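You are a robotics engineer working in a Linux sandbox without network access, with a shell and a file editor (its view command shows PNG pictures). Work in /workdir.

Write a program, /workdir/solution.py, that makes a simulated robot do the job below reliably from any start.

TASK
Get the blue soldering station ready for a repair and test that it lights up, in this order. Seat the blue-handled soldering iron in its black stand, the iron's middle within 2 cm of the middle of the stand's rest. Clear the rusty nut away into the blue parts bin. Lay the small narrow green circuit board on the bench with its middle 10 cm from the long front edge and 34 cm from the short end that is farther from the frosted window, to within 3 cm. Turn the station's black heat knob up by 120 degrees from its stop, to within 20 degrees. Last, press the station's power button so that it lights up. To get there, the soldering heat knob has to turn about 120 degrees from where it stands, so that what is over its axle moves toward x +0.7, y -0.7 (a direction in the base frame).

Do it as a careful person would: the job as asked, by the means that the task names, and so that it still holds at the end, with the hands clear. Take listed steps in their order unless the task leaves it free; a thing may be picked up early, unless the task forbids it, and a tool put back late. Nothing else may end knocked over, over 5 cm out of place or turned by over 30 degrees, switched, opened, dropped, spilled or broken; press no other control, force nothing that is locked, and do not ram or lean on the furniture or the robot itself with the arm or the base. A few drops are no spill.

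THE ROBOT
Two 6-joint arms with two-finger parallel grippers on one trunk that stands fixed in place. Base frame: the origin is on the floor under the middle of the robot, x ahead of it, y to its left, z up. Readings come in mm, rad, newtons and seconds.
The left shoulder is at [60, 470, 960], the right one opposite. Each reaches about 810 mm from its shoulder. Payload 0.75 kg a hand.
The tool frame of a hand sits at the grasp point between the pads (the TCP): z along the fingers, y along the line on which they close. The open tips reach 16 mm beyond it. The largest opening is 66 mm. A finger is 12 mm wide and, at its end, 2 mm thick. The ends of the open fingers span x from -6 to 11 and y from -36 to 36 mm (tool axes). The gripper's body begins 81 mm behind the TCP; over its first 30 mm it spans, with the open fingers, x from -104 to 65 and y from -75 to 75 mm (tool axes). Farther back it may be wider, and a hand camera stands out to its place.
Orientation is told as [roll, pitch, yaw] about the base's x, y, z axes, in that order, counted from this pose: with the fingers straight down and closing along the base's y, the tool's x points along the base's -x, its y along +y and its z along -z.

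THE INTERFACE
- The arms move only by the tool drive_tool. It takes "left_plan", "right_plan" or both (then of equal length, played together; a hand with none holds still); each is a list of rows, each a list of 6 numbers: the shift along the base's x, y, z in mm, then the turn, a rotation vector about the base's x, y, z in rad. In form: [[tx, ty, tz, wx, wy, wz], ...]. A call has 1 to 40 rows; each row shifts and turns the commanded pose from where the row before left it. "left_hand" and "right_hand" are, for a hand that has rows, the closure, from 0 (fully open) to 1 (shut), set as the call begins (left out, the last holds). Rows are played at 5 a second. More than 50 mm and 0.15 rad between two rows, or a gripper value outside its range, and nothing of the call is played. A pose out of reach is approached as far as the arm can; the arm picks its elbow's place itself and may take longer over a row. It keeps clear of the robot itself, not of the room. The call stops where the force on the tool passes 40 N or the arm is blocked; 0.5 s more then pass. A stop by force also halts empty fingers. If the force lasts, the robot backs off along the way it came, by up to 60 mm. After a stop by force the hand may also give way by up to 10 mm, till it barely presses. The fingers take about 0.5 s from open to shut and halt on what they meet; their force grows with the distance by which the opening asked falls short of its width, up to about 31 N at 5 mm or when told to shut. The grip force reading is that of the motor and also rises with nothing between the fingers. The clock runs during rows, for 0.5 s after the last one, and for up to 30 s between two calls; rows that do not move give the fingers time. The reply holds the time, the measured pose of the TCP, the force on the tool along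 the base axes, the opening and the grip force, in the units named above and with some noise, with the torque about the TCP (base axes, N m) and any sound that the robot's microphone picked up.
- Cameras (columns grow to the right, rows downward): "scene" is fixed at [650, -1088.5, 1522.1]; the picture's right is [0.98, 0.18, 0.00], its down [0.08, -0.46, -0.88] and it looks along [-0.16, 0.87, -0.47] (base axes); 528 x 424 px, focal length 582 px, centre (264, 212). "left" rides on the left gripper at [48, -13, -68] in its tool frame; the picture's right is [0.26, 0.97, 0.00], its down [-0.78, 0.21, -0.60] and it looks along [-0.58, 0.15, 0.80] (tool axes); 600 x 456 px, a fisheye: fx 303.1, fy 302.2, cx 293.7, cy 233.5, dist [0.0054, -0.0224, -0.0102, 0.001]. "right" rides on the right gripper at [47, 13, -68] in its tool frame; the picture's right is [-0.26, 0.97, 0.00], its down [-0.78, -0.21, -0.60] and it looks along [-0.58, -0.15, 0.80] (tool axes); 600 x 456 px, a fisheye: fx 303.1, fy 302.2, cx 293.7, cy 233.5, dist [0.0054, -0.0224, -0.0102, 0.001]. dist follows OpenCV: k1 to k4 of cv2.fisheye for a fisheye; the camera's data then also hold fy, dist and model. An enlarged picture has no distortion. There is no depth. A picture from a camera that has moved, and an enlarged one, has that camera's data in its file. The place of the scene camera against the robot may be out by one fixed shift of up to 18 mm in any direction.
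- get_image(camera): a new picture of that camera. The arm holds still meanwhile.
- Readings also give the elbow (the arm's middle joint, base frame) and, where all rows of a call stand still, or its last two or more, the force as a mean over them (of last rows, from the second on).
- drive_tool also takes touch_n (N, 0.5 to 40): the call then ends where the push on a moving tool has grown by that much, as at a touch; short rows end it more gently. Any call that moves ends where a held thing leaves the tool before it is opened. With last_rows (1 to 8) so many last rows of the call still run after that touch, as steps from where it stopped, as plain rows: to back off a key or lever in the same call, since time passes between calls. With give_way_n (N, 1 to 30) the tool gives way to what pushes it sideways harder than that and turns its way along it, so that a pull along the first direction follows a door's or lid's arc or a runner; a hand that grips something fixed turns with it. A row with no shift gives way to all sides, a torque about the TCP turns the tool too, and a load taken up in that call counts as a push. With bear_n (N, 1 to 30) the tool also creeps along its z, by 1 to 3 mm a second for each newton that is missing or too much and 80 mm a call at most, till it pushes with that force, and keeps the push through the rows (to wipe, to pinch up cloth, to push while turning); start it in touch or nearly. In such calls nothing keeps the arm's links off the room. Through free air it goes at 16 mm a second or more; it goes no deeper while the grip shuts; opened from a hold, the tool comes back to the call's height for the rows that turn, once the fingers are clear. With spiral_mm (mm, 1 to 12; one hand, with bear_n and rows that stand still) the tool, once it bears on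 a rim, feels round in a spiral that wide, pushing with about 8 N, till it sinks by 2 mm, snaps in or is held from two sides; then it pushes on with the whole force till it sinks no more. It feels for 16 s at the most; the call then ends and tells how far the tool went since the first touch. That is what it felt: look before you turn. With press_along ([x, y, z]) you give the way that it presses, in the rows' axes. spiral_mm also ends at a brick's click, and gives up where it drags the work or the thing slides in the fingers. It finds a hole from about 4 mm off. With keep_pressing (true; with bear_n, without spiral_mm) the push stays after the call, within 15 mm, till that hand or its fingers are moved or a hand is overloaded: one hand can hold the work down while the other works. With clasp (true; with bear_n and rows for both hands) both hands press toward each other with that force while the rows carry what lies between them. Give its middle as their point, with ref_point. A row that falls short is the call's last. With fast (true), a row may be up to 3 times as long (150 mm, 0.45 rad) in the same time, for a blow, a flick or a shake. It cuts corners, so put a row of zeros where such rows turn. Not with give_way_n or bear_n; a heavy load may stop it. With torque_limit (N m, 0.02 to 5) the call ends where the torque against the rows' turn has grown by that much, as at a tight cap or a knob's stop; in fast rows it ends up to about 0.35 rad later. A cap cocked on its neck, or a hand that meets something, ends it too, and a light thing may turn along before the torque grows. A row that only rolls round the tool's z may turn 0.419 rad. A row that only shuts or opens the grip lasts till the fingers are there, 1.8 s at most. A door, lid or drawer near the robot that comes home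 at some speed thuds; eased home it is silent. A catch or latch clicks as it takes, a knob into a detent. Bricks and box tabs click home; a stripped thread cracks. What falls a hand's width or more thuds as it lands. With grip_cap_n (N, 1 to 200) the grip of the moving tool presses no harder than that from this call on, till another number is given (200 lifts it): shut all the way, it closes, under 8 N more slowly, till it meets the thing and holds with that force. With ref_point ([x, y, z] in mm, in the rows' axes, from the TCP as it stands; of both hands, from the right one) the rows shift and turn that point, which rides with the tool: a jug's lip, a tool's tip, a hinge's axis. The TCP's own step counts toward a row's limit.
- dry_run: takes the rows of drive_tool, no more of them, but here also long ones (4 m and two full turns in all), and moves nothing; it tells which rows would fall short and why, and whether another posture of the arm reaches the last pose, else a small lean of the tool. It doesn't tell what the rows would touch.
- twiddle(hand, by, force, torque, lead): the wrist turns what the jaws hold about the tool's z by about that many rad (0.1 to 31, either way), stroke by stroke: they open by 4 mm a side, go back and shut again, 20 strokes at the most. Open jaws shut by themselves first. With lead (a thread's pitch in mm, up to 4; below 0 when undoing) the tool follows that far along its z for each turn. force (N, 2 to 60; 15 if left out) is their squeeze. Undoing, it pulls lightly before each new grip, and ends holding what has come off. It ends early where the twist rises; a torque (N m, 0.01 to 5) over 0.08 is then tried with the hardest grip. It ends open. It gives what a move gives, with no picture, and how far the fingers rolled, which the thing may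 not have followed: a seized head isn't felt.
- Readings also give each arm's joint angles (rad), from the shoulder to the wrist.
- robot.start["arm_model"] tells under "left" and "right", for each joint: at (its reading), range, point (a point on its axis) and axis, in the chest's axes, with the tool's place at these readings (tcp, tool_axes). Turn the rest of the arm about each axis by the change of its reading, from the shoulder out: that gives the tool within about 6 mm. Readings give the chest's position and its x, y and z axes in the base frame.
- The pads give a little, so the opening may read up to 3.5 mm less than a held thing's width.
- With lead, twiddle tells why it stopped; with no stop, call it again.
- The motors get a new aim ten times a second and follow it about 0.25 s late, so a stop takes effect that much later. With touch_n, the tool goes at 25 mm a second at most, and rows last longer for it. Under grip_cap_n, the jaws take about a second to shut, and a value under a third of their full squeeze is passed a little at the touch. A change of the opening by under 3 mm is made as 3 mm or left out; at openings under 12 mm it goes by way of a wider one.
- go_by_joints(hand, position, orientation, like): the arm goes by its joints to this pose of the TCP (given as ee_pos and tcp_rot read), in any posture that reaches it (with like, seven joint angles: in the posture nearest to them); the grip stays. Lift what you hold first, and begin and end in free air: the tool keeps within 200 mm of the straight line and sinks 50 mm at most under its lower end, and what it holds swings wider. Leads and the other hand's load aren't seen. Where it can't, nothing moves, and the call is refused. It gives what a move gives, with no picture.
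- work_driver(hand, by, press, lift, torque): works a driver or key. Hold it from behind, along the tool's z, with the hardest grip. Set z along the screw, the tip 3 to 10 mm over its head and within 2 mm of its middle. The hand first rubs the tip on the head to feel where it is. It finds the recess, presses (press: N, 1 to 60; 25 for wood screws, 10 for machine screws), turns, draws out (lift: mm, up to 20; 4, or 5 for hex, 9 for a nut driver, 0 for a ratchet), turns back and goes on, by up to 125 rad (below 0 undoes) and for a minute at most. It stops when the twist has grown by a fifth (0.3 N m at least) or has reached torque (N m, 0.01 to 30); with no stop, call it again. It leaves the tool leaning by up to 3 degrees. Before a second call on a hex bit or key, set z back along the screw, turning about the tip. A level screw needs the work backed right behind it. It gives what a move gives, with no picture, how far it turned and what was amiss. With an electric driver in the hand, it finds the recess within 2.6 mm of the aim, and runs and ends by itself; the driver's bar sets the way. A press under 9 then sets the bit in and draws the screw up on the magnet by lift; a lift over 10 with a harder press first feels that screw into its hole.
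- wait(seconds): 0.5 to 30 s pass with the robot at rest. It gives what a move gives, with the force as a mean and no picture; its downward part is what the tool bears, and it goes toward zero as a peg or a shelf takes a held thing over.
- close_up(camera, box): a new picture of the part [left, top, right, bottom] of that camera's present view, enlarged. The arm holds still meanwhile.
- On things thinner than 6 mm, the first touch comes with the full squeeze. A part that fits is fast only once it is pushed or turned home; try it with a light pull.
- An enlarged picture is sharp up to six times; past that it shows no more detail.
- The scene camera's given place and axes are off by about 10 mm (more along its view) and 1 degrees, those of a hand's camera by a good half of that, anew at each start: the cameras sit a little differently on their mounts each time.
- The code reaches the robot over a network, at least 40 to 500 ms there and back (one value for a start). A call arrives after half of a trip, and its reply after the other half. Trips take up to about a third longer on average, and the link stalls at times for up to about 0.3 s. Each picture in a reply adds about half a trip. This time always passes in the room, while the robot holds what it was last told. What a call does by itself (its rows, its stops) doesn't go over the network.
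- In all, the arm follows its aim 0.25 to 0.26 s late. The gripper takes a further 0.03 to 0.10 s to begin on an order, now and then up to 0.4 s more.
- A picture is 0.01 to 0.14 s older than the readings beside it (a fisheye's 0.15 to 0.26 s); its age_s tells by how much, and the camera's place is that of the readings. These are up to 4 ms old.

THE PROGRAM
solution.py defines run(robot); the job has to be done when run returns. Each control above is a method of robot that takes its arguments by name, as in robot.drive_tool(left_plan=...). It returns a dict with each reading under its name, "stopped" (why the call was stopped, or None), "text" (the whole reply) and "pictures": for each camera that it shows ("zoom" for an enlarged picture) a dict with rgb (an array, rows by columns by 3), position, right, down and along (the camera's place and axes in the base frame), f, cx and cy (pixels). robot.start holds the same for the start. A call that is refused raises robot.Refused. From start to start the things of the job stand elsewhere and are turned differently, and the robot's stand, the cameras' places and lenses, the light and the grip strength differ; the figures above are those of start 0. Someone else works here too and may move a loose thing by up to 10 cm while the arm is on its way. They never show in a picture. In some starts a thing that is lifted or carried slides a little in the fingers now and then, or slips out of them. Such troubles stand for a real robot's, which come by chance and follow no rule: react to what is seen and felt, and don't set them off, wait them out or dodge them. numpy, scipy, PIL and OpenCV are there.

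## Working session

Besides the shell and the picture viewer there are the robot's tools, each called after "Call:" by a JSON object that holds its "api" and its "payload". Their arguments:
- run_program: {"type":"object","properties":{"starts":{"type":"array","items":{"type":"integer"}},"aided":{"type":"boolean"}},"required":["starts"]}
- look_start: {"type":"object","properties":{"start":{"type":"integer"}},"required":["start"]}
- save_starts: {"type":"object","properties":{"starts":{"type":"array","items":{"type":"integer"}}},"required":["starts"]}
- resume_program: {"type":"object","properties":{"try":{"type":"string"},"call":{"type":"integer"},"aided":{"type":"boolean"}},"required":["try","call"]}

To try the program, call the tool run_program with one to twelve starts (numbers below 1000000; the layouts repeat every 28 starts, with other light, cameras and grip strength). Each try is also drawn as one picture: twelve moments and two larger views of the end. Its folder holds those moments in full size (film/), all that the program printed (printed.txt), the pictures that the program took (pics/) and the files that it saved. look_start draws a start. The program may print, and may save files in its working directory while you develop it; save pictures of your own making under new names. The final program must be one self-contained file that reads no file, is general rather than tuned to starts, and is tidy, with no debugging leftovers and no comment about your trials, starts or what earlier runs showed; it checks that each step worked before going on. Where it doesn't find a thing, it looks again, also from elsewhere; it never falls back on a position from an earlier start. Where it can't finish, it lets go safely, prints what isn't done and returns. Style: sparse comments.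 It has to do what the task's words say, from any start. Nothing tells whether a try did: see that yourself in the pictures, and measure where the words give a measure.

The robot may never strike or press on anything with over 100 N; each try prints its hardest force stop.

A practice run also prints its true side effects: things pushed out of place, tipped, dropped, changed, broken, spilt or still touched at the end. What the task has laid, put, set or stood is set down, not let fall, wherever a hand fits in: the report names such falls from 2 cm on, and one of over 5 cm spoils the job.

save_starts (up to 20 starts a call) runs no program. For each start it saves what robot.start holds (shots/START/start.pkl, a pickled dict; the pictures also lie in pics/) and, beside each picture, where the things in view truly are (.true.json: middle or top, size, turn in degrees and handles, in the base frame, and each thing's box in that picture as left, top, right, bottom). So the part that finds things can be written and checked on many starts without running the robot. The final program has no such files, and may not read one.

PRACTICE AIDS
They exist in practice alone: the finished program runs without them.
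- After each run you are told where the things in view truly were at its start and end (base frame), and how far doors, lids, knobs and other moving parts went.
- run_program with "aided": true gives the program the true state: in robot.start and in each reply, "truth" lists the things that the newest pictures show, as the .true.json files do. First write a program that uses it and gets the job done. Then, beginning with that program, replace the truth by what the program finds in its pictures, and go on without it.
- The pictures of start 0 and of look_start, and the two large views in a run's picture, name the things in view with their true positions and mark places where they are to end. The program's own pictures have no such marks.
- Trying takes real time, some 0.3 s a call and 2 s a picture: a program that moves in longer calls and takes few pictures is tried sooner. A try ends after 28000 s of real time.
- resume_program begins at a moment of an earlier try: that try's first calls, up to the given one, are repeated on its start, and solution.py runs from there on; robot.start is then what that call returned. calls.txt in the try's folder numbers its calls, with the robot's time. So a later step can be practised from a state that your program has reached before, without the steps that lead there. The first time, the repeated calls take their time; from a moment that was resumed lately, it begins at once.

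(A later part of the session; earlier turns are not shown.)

```bash
cd /workdir; cat src/e_cell.py
```

```text
# ---------------------------------------------------------------- the workplace

NAMES = {IRON: "iron", STAND: "stand", NUT: "nut", BOARD: "circuit board", BIN: "bin", STATION: "station"}
# The height at which a thing is sought in the plan view, and the least quality of a fit that counts.
SOUGHT = {IRON: (11, 0.4), STAND: (8, 0.6), NUT: (6, 0.35), BOARD: (7, 0.5), BIN: (50, 0.55), STATION: (95, 0.5)}
# Places to look from, in rounds: how far before the station, to its left and over the bench, and the hand's turn.
SURVEY = [[(235, -60, 195, 0), (130, 30, 180, 0), (240, 150, 190, 0), (170, 235, 180, 0.25)],
          [(290, 220, 220, -0.4), (280, 40, 220, 0.4)], [(200, -120, 200, 0.5), (200, 80, 170, -0.5)]]
# Bench places from which every part of the lead shows at least three times: along, deep, the hand's turn in degrees, height.
SCAN = [(200, 0, 70, 200), (20, 0, 90, 200), (80, 100, 110, 200), (200, 150, 130, 250), (200, 200, 50, 200), (20, 200, 50, 200)]
MISLEADING = {IRON: (STATION, BIN), STAND: (IRON,), NUT: (STAND,)}
FORMS = {NUT: (NUT, NUT_ON_EDGE), BOARD: (BOARD, BOARD_UPTURNED)}


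class Way:
    """A pose of the hand, the opening for it, and the offset from which it is approached in a straight line."""

    def __init__(self, cost, p, R, gap, back, swing=(0, 0, 0)):
        self.cost, self.p, self.R, self.gap, self.back, self.swing = cost, p, R, gap, back, np.array(swing, float)

    def at(self, share):
        return self.p + share * self.back, Rotation.from_rotvec(share * self.swing).as_matrix() @ self.R

    def follow(self, old, new):
        """Keep the pose relative to a thing that turns out to stand elsewhere."""
        alike = [new.R @ rz(2 * np.pi * k / new.shape.sides) @ old.R.T for k in range(new.shape.sides)]
        swing = max(alike, key=np.trace)
        self.p, self.R = new.p + swing @ (self.p - old.p), swing @ self.R

    def allow_for(self, old, new):
        """Keep the load's pose although it turns out to lie differently in the hand."""
        goal = old.held_by(self.p, self.R)
        self.R = goal.R @ new.R.T
        self.p = goal.p - self.R @ new.p


def strain(q):
    return 15 * max(0, 0.85 - q[2]) + 20 * max(0, q[4] - 2.05) + 10 * max(0, 0.5 - q[4])


class Workplace:
    """What is known of the bench, and how the arms get about on it."""

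    def __init__(self, robot):
        self.robot = robot
        self.left, self.right = Arm(robot, "left"), Arm(robot, "right")
        self.things, self.views, self.lead = {}, [], None
        self.corner = self.axes = self.grain = self.home = None
        self.loose, self.missing, self.working = [BIN, STAND, IRON, NUT, BOARD], [], self.right

    def spot(self, along, deep, high=0.0):
        return self.corner + self.axes @ [along, deep, high]

    def heading(self, degrees):
        """A direction counted from the bench's front edge."""
        return bearing(self.axes[:, 0]) + np.radians(degrees)

    def vantage(self, arm, point, heading, height=180):
        """The most upright hand that looks at this point of the bench from that height."""
        point = np.array([*point[:2], TOP])
        outward = unit((point - SHOULDER[arm.side]) * [1, 1, 0])
        for bend, swing, tilt in itertools.product((0.75, 0.45), (0, 0.4, -0.4), degrees(0, 48, 3)):
            R = turn(np.cross(outward, UP), tilt) @ hand_rot(heading + swing)
            q = arm.solve(point - R @ [-20, 0, height / np.cos(tilt)], R)
            if q is not None and q[2] > bend and q[4] < 2.1 and (arm.load is None or abs(q[5] - arm.q[5]) < 2):
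                return q
        raise Trouble("a place to look from is out of reach")

    def sight_station(self, arm):
        """Look round from high up till the station shows."""
        shots = []
        for x, y, heading in ((350, -200, 45), (350, -200, 10), (350, -200, 80), (420, -280, 45), (330, -100, 25)):
            arm.jump(np.array([x, y, 1170.0]), hand_rot(np.radians(heading)))
            shots.append(arm.snap())
            arm.camera.learn_tint([shot[0] for shot in shots])
            station = search(STATION, [arm.view(shots[-1])], lambda X: True, SOUGHT[STATION][0])
            if station and station.quality > SOUGHT[STATION][1]:
                return station, shots[-1]
        raise Trouble("the station is not in sight")

    def survey(self):
        """Map the bench's grain and find its edges, with more pictures if the first ones do not do."""
        arm = self.right
        station, *shots = self.sight_station(arm)
        facing = bearing(station.R[:, 0])
        for places in SURVEY:
            for out, aside, high, swing in places:
                arm.follow(arm.glide(arm.q, self.vantage(arm, station.world([-out, aside, 0]), facing + swing, high)))
                shots.append(arm.snap())
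            if not arm.calibrate(shots):
                continue
            self.views, n = [arm.view(shot) for shot in shots], len(shots)
            shared = np.kron(np.ones((n, n)), offset_doubt(arm.side, arm.read, 0.05, 3))
            if align(self.views, shared + np.eye(6 * n) * 0.004**2, (25, 8, 4))[1] < 0.4:
                continue
            station = fit(station, self.views)
            if bench := find_bench(self.views, station):
                break
        else:
            raise Trouble("the bench cannot be made out")
        arm.offset, arm.doubt, arm.checked_at = self.views[-1].offset, np.eye(6) * 0.003**2, arm.read
        self.grain, self.things[STATION], (self.corner, self.axes) = merge_grain(self.views), station, bench
        for shape in self.loose:
            self.find(shape, self.views)

    def wake_left(self):
        """Calibrate the left camera and find its place on the bench's map."""
        arm = self.left
        self.hand_over(arm)
        arm.jump(np.array([350, 250, 1170.0]), hand_rot(-np.pi / 4))
        shots = [arm.snap()]
        for place, swing, high in (((30, 230), 0, 205), ((70, 110), 15, 180), ((110, 170), -25, 190), ((60, 60), 45, 210)):
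            arm.follow(arm.glide(arm.q, self.vantage(arm, self.spot(*place), self.heading(swing), high)))
            shots.append(arm.snap())
            if len(shots) > 2 and arm.calibrate(shots):
                views = [view for view in map(arm.view, shots[:0:-1]) if self.locate(arm, view)]
                if len(views) > 1:
                    self.views += views
                    return
        raise Trouble("the left camera does not know the bench")

    def locate(self, arm, view):
        moved = np.linalg.norm(view.q - arm.checked_at)
        doubt = arm.doubt + offset_doubt(arm.side, view.q, 0.003 + 0.012 * moved, 0.7 + 2.5 * moved)
        known = np.trace(arm.doubt) < 0.04**2
        for reaches in [(10, 4)] * int(known) + [(45, 12, 4)]:
            view.place(arm.offset)
            new_doubt, agreed = align([view], doubt, reaches, self.grain)
            if agreed > 0.4:
                arm.offset, arm.doubt, arm.checked_at = view.offset, new_doubt, view.q
                return True
        view.place(arm.offset)
        return False

    def look(self, arm):
        view = arm.view(arm.snap())
        self.locate(arm, view)
        if arm.load is not None:
            self.check_load(arm, view)
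            view = without(view, [arm.load.held_by(*arm.pose)])
        self.views.append(view)
        return view

    def check_load(self, arm, view):
        """See how far the load has slid or swung between the pads; one picture does not tell how deep it lies."""
        (p, R), shape = arm.pose, arm.load.shape
        guess = arm.load.held_by(p, R)
        moves = [[*R[:, 0], 0, 0, 0], [*np.cross(R[:, 1], guess.p - p) / 50, *R[:, 1] / 50]]
        thing, still = (fit(guess, [self.apart(view, shape)], moves[:1 if shape.kind is NUT else 2], step) for step in (4.0, 0.0))
        if thing.quality > SOUGHT[shape.kind][1] and thing.seen > 0.3 and thing.score > 1.04 * still.score:
            arm.load = Thing(shape, (thing.p - p) @ R, R.T @ thing.R, quality=thing.quality)

    def apart(self, view, shape):
        """The view without the things that could pass for this one, or that lie on it."""
        return without(view, [self.things[other] for other in MISLEADING.get(shape, ()) if other in self.things])

    def find(self, shape, views, reach=160):
        """Update a thing that stands on the bench, within reach of its last place, from these views; whether it was seen."""
        height, least = SOUGHT[shape]
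        old, deepest = self.things.get(shape), 520 if shape is BIN else 380
        views = [self.apart(view, shape) for view in views]
        others = [self.things[other] for other in (STATION, BIN) if other in self.things and other is not shape]

        def allowed(X):
            at = (X - self.corner) @ self.axes
            inside = (at[..., 0] > -10) & (at[..., 0] < 600) & (at[..., 1] > -10) & (at[..., 1] < deepest)
            near = np.any([np.linalg.norm(X - view.p, axis=-1) < 360 + 2 * shape.radius for view in views], 0)
            if old:
                near &= np.linalg.norm((X - old.p)[..., :2], axis=-1) < reach
            return inside & near & ~np.any([np.all([hidden_by(t, view.p, X) for view in views], 0) for t in others], 0)

        if shape is IRON and old and self.home and np.linalg.norm(old.p - self.things[STAND].p) < 110:
            thing = fit_raised(old, self.things[STAND], views)
            raised = thing.p[2] > TOP + 17
            if raised and thing.quality > 0.6 and thing.seen > 0.3:
                self.things[IRON] = thing
                return True
            if raised and len(views) == 1:
                return False
        for form in FORMS.get(shape, [shape]):
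            guess = old and Thing(form, [*old.p[:2], TOP + form.height], rz(bearing(old.R[:, 0])))
            thing = guess and fit(guess, views)
            still = old and np.linalg.norm(thing.p - guess.p) < 8
            found = [thing] if old and thing.seen > (0.12 if still else 0.5) else []
            if not found or not still or thing.quality < least + 0.15:
                thing = search(form, views, allowed, height)
                found += [thing] if thing and thing.seen > 0.5 and allowed(thing.p) else []
            if shape in (STAND, IRON) and self.home:
                found = [thing if thing.R[:, 0] @ old.R[:, 0] > 0 else reverse(thing, views) for thing in found]
            if found := [thing for thing in found if thing.quality > least]:
                thing = max(found, key=lambda thing: thing.score)
                self.things[shape] = headed(thing, views) if shape is IRON and not self.home else thing
                return True
        return False

    def hunt(self, arm, shape):
        """Look for a thing from more and more places."""
        views, facing = [], bearing(-arm.pose[1][:, 0]) if arm.load else self.heading(90 if arm is self.right else 0)
        places = [self.things[shape].p + rz(facing) @ [0, s * (40 + 0.65 * shape.radius), 0] for s in (-1, 1) if shape in self.things]
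        places += [self.spot(*place) for place in ((100, 60), (100, 190), (300, 50), (280, 190), (450, 120))[:5 if arm is self.right else 2]]
        for place, swing in zip(places, itertools.cycle((0.2, -0.2))):
            self.travel(arm, self.vantage(arm, place, facing + swing))
            views.append(self.look(arm))
            if self.find(shape, views[-2:], 160 if len(views) < 3 else np.inf):
                return
        raise Trouble(f"the {NAMES[shape]} is not in sight")

    def scan(self, keep=False):
        """Look over the bench afresh, and trace the lead."""
        arm, self.views = self.right, self.views if keep else []
        arm.set_gap(OPEN)
        for along, deep, swing, high in SCAN:
            self.travel(arm, self.vantage(arm, self.spot(along, deep), self.heading(swing), high), floor=140)
            self.look(arm)
        self.missing = [shape for shape in self.loose if not self.find(shape, self.views)]
        X = trace_lead(self.views, self.corner, self.axes, list(self.things.values()))
        X = X[distance_to(self.things[STATION], X, [((0, -70, -30), (300, 55, 200))]) > 0]
        if NUT in self.loose and NUT not in self.missing:
            X = skirting(X, self.things[NUT])
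        if IRON not in self.missing:
            X = np.concatenate([X, self.things[IRON].world(np.outer(np.arange(-125, -102, 4), [1, 0, 0]))])
        self.lead = cKDTree(X) if len(X) else None

    def make_sure(self, *shapes):
        for shape in shapes:
            if shape in self.missing:
                self.hunt(self.right, shape)

    def near_lead(self, thing):
        """How near to a thing the lead passes, seen from above."""
        if self.lead is None:
            return np.inf
        return distance_to(thing, self.lead.data * [1, 1, 0] + thing.p[2] * UP).min()

    def snare(self, p, R, gap):
        """From 0 to 1, how surely the lead runs between the fingers, so that the closed hand would carry it off."""
        if self.lead is None:
            return 0
        X, width = (self.lead.data - p) @ R, np.where(self.lead.data[:, 2] < TOP + 9, 10, 14)
        between = (np.abs(X[:, 1]) < gap / 2 + 3) & (X[:, 2] > -75) & (X[:, 2] < 20)
        return min(1, (width - np.abs(X[:, 0] - 4.5))[between].max(initial=0) / 6)

    def shove(self, start, end):
        """How far fingers that go this way over the bench would push the lead before them."""
        X, low = np.linspace(start, end, 16), self.lead.data[self.lead.data[:, 2] < TOP + 45]
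        distance = np.linalg.norm((X[:, None] - low)[..., :2], axis=-1).min(1, initial=50)
        hit = distance < min(distance[0] - 2, 14)
        return np.linalg.norm(end - X[hit.argmax()]) * hit.any()

    def balls(self, arm, path, gap):
        balls = hand_balls(arm.side, round(gap))
        if arm.load is not None:
            held = np.concatenate([padded(low, high, min(high - low) / 2) for low, high in arm.load.shape.solids])
            balls = np.concatenate([balls, np.c_[arm.load.world(held[:, :3]), held[:, 3]]])
        links = [chain(arm.side, q) for q in path]
        X = np.array([np.concatenate([p + balls[:, :3] @ R.T, np.linspace(wrist, elbow, 7)]) for elbow, wrist, p, R in links])
        return X, np.r_[balls[:, 3], [35] * 7], len(hand_balls(arm.side, round(gap)))

    def clearance(self, arm, path, gap, skip=(), rests_on=(), floor=None):
        """For each pose, the least distance to solid things, and that to the lead."""
        X, radius, own = self.balls(arm, path, gap)
        height = X[..., 2] - radius - TOP
        bulky = radius > 7.5
        bulky[own:-7] = False
        solid = height[:, bulky].min(1)
        far_end = np.maximum(490 - (X - self.corner) @ self.axes[:, 0] - radius, height - 50)
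        solid = np.minimum(solid, far_end[:, bulky].min(1))
        for shape, thing in self.things.items():
            if shape not in skip and (arm.load is None or shape is not arm.load.shape.kind):
                distance = distance_to(thing, X, thing.shape.solids[int(shape is floor):]) - radius
                solid = np.minimum(solid, (distance[:, :own] if shape in rests_on else distance).min(1))
        lead = np.full(len(X), 30.0)
        if self.lead is not None and (arm.load is None or arm.load.shape not in (IRON, STAND)):
            lead = np.minimum(lead, (self.lead.query(X, distance_upper_bound=65)[0] - radius).min(1))
        return solid, lead

    def crowding(self, arm, path, gap, **contacts):
        solid, lead = (distance.min() for distance in self.clearance(arm, path, gap, **contacts))
        return max(0, 14 - solid) ** 2 / 10 + 40 * (solid < 0) + 1.3 * max(0, 9 - lead)

    def best_way(self, arm, ways, **contacts):
        """The cheapest of the ways, counting in the arm's strain and what the hand would come near."""
        ranked, best = [], None
        for way in ways:
            q = arm.solve(way.p, way.R)
            if q is not None:
                way.cost += strain(q) + (40 * self.snare(way.p, way.R, way.gap) if arm.load is None else 0)
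                ranked.append((way, q))
        for way, q in sorted(ranked, key=lambda pair: pair[0].cost):
            if best and way.cost >= best.cost:
                break
            path = [arm.solve(*way.at(share)) for share in np.linspace(0, 1, 2 + int(np.linalg.norm(way.back) / 13))]
            if any(q is None for q in path) or best and way.cost + self.crowding(arm, [q], way.gap, **contacts) >= best.cost:
                continue
            way.cost += max(self.crowding(arm, path, way.gap, **contacts), self.crowding(arm, [q], min(way.gap, 20), **contacts))
            best = way if not best or way.cost < best.cost else best
        return best

    def park(self, arm):
        self.travel(arm, nearest(arm.side, SHOULDER[arm.side] * [1, 0.9, 1] + [290, 0, 185], hand_rot(0)), floor=140)

    def hand_over(self, arm):
        """Take the other hand out of this one's way."""
        if self.working is not arm:
            self.park(self.working)
            self.working = arm

    def travel(self, arm, goal, within=np.inf, floor=0):
        """Go to these joint angles, swinging up from the shoulder no higher than the way requires."""

        def raised(q, level):
            for _ in range(3):
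                X, radius, _ = self.balls(arm, [q], arm.gap)
                lack = TOP + level - (X[0, :, 2] - radius).min()
                q = q - [0, max(lack, 0) / np.hypot(*(X[0, 0] - SHOULDER[arm.side])[:2]), 0, 0, 0, 0]
            return q

        self.hand_over(arm)
        for _ in range(1 if arm.load else 3):
            start, routes = arm.q, []
            for level in [level for level in (12, 35, 60, 85, 110, 140, 170, 200) if level >= floor]:
                middle = [raised(q, level) for q in [start] + arm.glide(start, goal)]
                path = arm.glide(start, middle[0], 15) + middle + arm.glide(middle[-1], goal, 15)
                solid, lead = self.clearance(arm, path, arm.gap)
                lack = max(0, min(16, solid[0] - 1, solid[-1] - 1) - solid.min()) * 3
                lack += max(0, min(12, lead[0] - 1, lead[-1] - 1) - lead.min())
                routes.append((lack + level / 100, path))
                if lack == 0:
                    break
            stopped = arm.follow(min(routes, key=lambda route: route[0])[1], within)
            if not stopped or self.lost(arm):
                return
        raise Trouble(f"the {arm.side} arm is held up: {stopped}")

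    def approach(self, arm, way):
        self.travel(arm, nearest(arm.side, *way.at(1)), within=5)

    def lost(self, arm):
        return arm.load is not None and (arm.gap < 5 and arm.load.shape is not STAND or arm.squeeze < 5)

    def straight(self, arm, *poses, step=8, **options):
        path, start = [], arm.pose
        for pose in poses:
            path += arm.line(start, pose, step) or arm.glide(path[-1] if path else arm.q, nearest(arm.side, *pose), step)
            start = pose
        return arm.follow(path, **options)
```

View /workdir/runs/034_start2032/film.png

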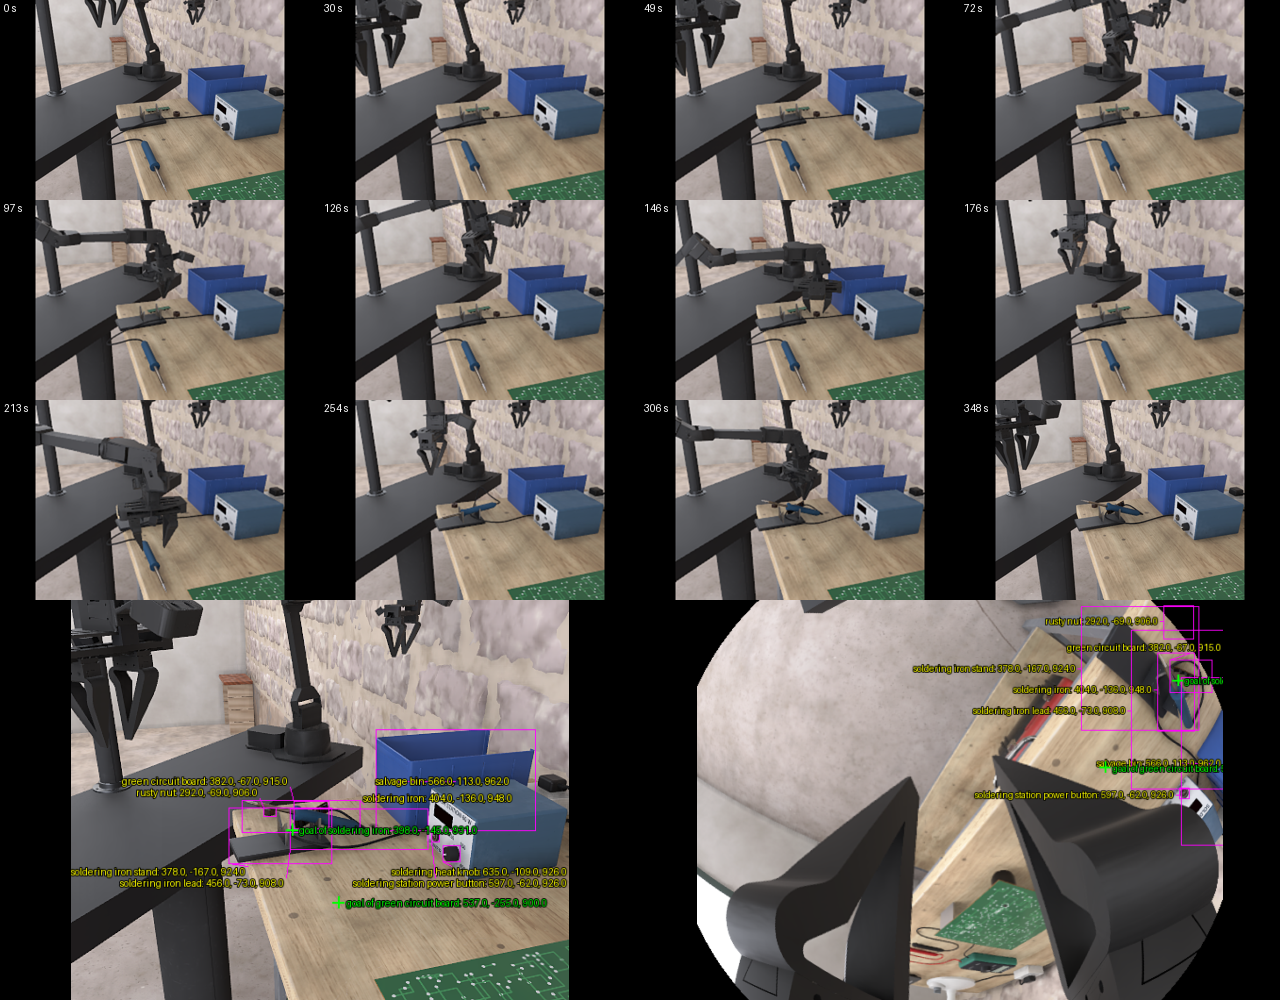

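```bash
cd /workdir; tail -n 62 runs/034_start2032/calls.txt | cut -c1-170; ls runs/034_start2032/pics | grep png | tr '\n' ' '; cat dev/mont.py; cat dev/pics.py
```

```text
76 188.2 s drive_tool
77 188.5 s get_image
78 194.7 s drive_tool
79 195.0 s get_image
80 199.0 s drive_tool
81 199.3 s get_image
82 205.3 s drive_tool
83 213.4 s drive_tool
84 213.7 s get_image
85 216.1 s drive_tool
86 218.2 s drive_tool
87 220.2 s drive_tool
88 227.1 s drive_tool
89 227.3 s get_image
90 231.2 s drive_tool
91 231.5 s get_image
92 235.5 s drive_tool
93 235.8 s get_image
94 238.3 s drive_tool
95 240.7 s drive_tool
96 243.1 s drive_tool
97 245.1 s drive_tool
98 247.5 s drive_tool
99 249.6 s drive_tool
100 254.2 s drive_tool
101 254.5 s get_image
102 258.7 s drive_tool
103 259.0 s get_image
104 262.6 s drive_tool
105 262.9 s get_image
106 266.6 s drive_tool
107 266.9 s get_image
108 273.0 s drive_tool
109 273.3 s get_image
110 277.3 s drive_tool
111 277.7 s get_image
112 284.9 s drive_tool
113 289.7 s drive_tool
114 290.0 s get_image
115 293.6 s drive_tool
116 294.0 s get_image
117 296.3 s drive_tool
118 298.4 s drive_tool
119 299.8 s drive_tool
120 302.0 s drive_tool
121 304.0 s drive_tool
122 306.4 s drive_tool
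123 309.8 s drive_tool
124 310.1 s get_image
125 314.9 s drive_tool
126 315.2 s get_image
127 319.7 s drive_tool
128 320.0 s get_image
129 324.6 s drive_tool
130 324.9 s get_image
131 330.6 s drive_tool
132 330.9 s get_image
133 335.6 s drive_tool
134 335.9 s get_image
135 341.2 s drive_tool
136 341.5 s get_image
137 347.6 s drive_tool
000_left.png 000_right.png 000_scene.png 003_right.png 006_right.png 008_right.png 011_right.png 013_right.png 018_left.png 021_left.png 023_left.png 029_right.png 032_right.png 034_right.png 037_right.png 040_right.png 042_right.png 046_right.png 057_right.png 059_right.png 062_right.png 064_right.png 067_right.png 069_right.png 073_right.png 082_right.png 091_right.png 093_right.png 095_right.png 098_right.png 100_right.png 103_right.png 107_right.png 113_right.png 115_right.png 117_right.png 127_right.png 129_right.png 131_right.png 133_right.png 136_right.png 138_right.png 142_right.png 144_right.png 153_right.png 155_right.png 157_right.png 160_right.png 162_right.png 164_right.png 166_right.png import cv2, numpy as np, sys
def mont(ims, cols, out, scale=1.0, labels=None):
    ims=[cv2.imread(i) if isinstance(i,str) else i for i in ims]
    h=max(i.shape[0] for i in ims); w=max(i.shape[1] for i in ims)
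    rows=(len(ims)+cols-1)//cols
    M=np.zeros((rows*h,cols*w,3),np.uint8)
    for k,i in enumerate(ims):
        i=i.copy()
        if labels: cv2.putText(i,str(labels[k]),(5,20),0,0.6,(0,0,255),2)
        M[k//cols*h:k//cols*h+i.shape[0],k%cols*w:k%cols*w+i.shape[1]]=i
    if scale!=1: M=cv2.resize(M,None,fx=scale,fy=scale,interpolation=cv2.INTER_AREA if scale<1 else cv2.INTER_CUBIC)
    cv2.imwrite(out,M)
if __name__=='__main__':
    out=sys.argv[1]; cols=int(sys.argv[2]); sc=float(sys.argv[3]); fs=sys.argv[4:]
    mont(fs,cols,out,sc,[f.split('/')[-3][-10:]+'/'+f.split('/')[-1][:-4] if f.count('/')>1 else f for f in fs])
import sys,glob,pickle,os; sys.path.insert(0,'/workdir/dev')
import mont
def pics(run):
    L=pickle.load(open(f'/workdir/runs/{run}/log.pkl','rb')); fs=sorted(f for f in glob.glob(f'/workdir/runs/{run}/pics/*.png') if '/000' not in f)
    return dict(zip([i for i,l in enumerate(L) if i and l[2].get('pictures')],fs)),L
if __name__=='__main__':
    ims=[];lab=[]
    for a in sys.argv[1:]:
        if '_' in a: P,_=pics(a); r=a.split('start')[1]
        else: k=int(a); k=sorted(P)[k] if k<0 else k; ims.append(P[k]); lab.append(f'{r}:{k}')
    mont.mont(ims,min(len(ims),3) if len(ims)<7 else 4,'/workdir/dev/a.png',float(os.environ.get('SC',0.85 if len(ims)<7 else 0.7)),lab)
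```

```bash
cd /workdir; P=runs/034_start2032/pics; python3 dev/mont.py dev/a.png 3 0.85 $P/129_right.png $P/133_right.png $P/142_right.png $P/144_right.png $P/153_right.png $P/155_right.png $P/157_right.png $P/160_right.png $P/162_right.png
```

```text
(no output)
```

View /workdir/dev/a.png

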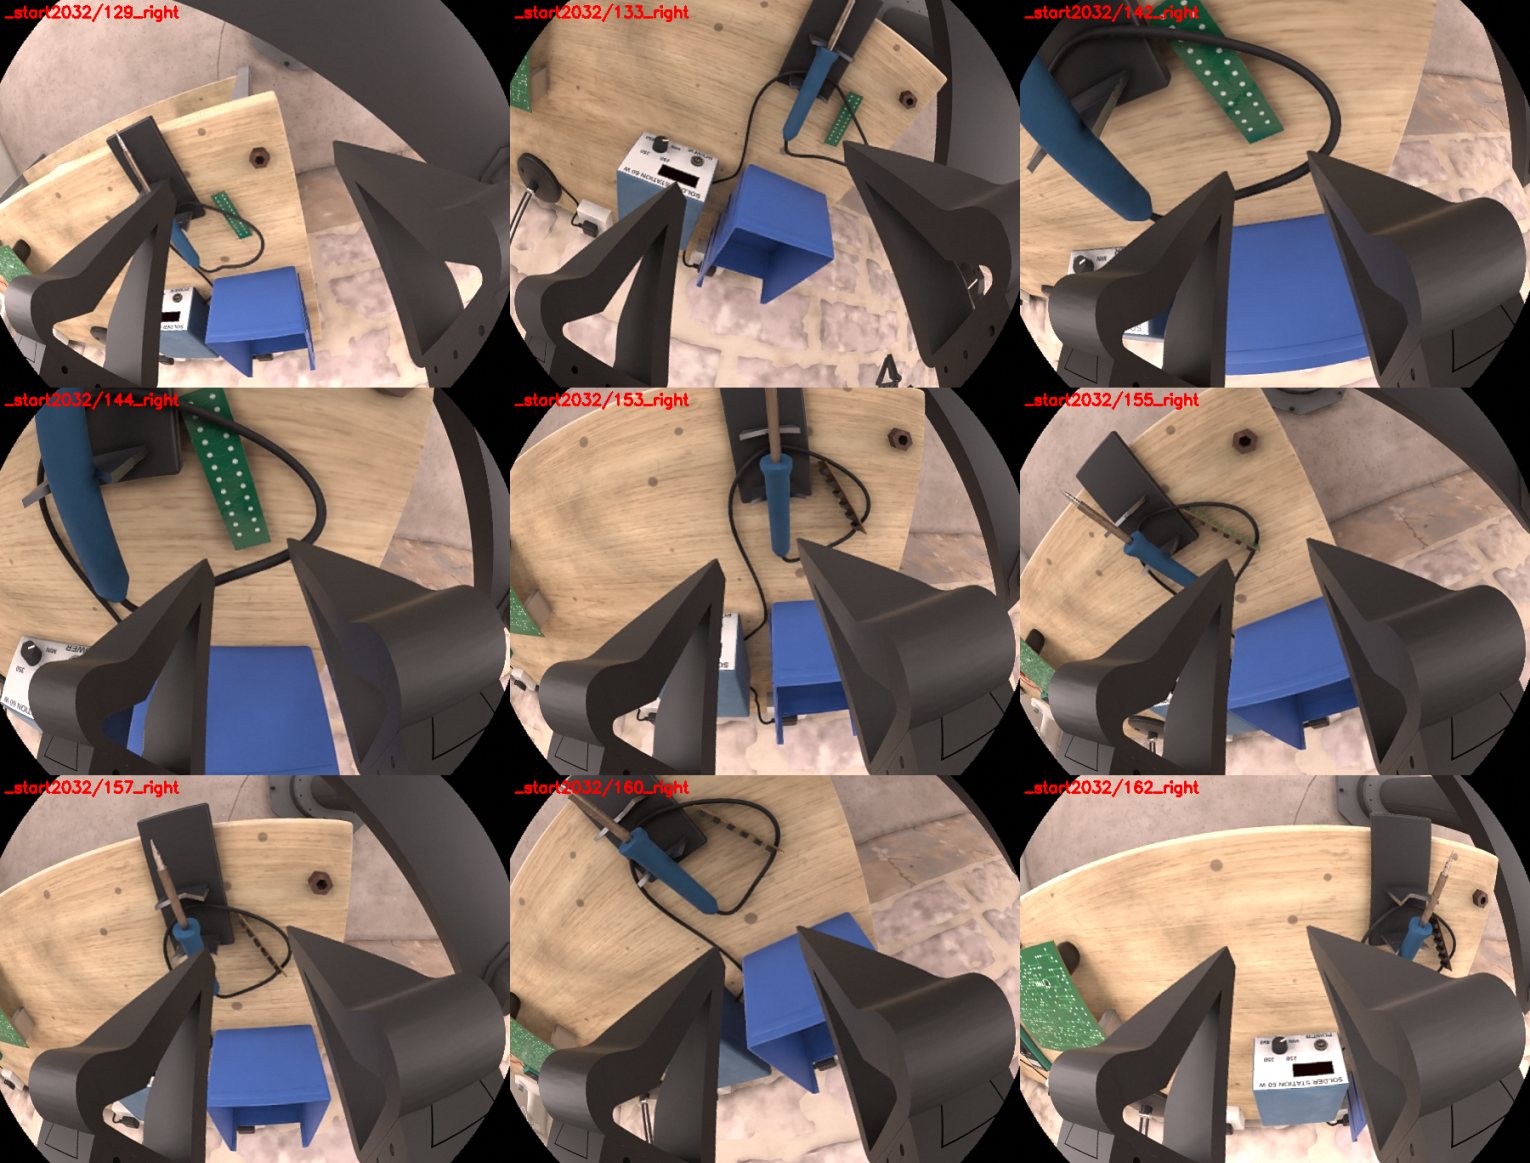

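```bash
cd /workdir; cat dev/lastpic.py; python3 dev/lastpic.py 034_start2028 034_start2029 034_start2030 034_start2031 034_start2033 034_start2034 034_start2035; cat runs/034_*/printed.txt
```

```text
import sys,glob; sys.path.insert(0,'/workdir/dev'); import mont
mont.mont([sorted(glob.glob(f'/workdir/runs/{r}/pics/*_right.png'))[-6] for r in sys.argv[1:]],min(4,len(sys.argv)-1),'/workdir/dev/b.png',0.7,[r[-4:] for r in sys.argv[1:]])
Stopped: the circuit board is not in sight. Not done: iron in its stand, nut in the bin, circuit board in its place, heat knob turned up, station switched on.
```

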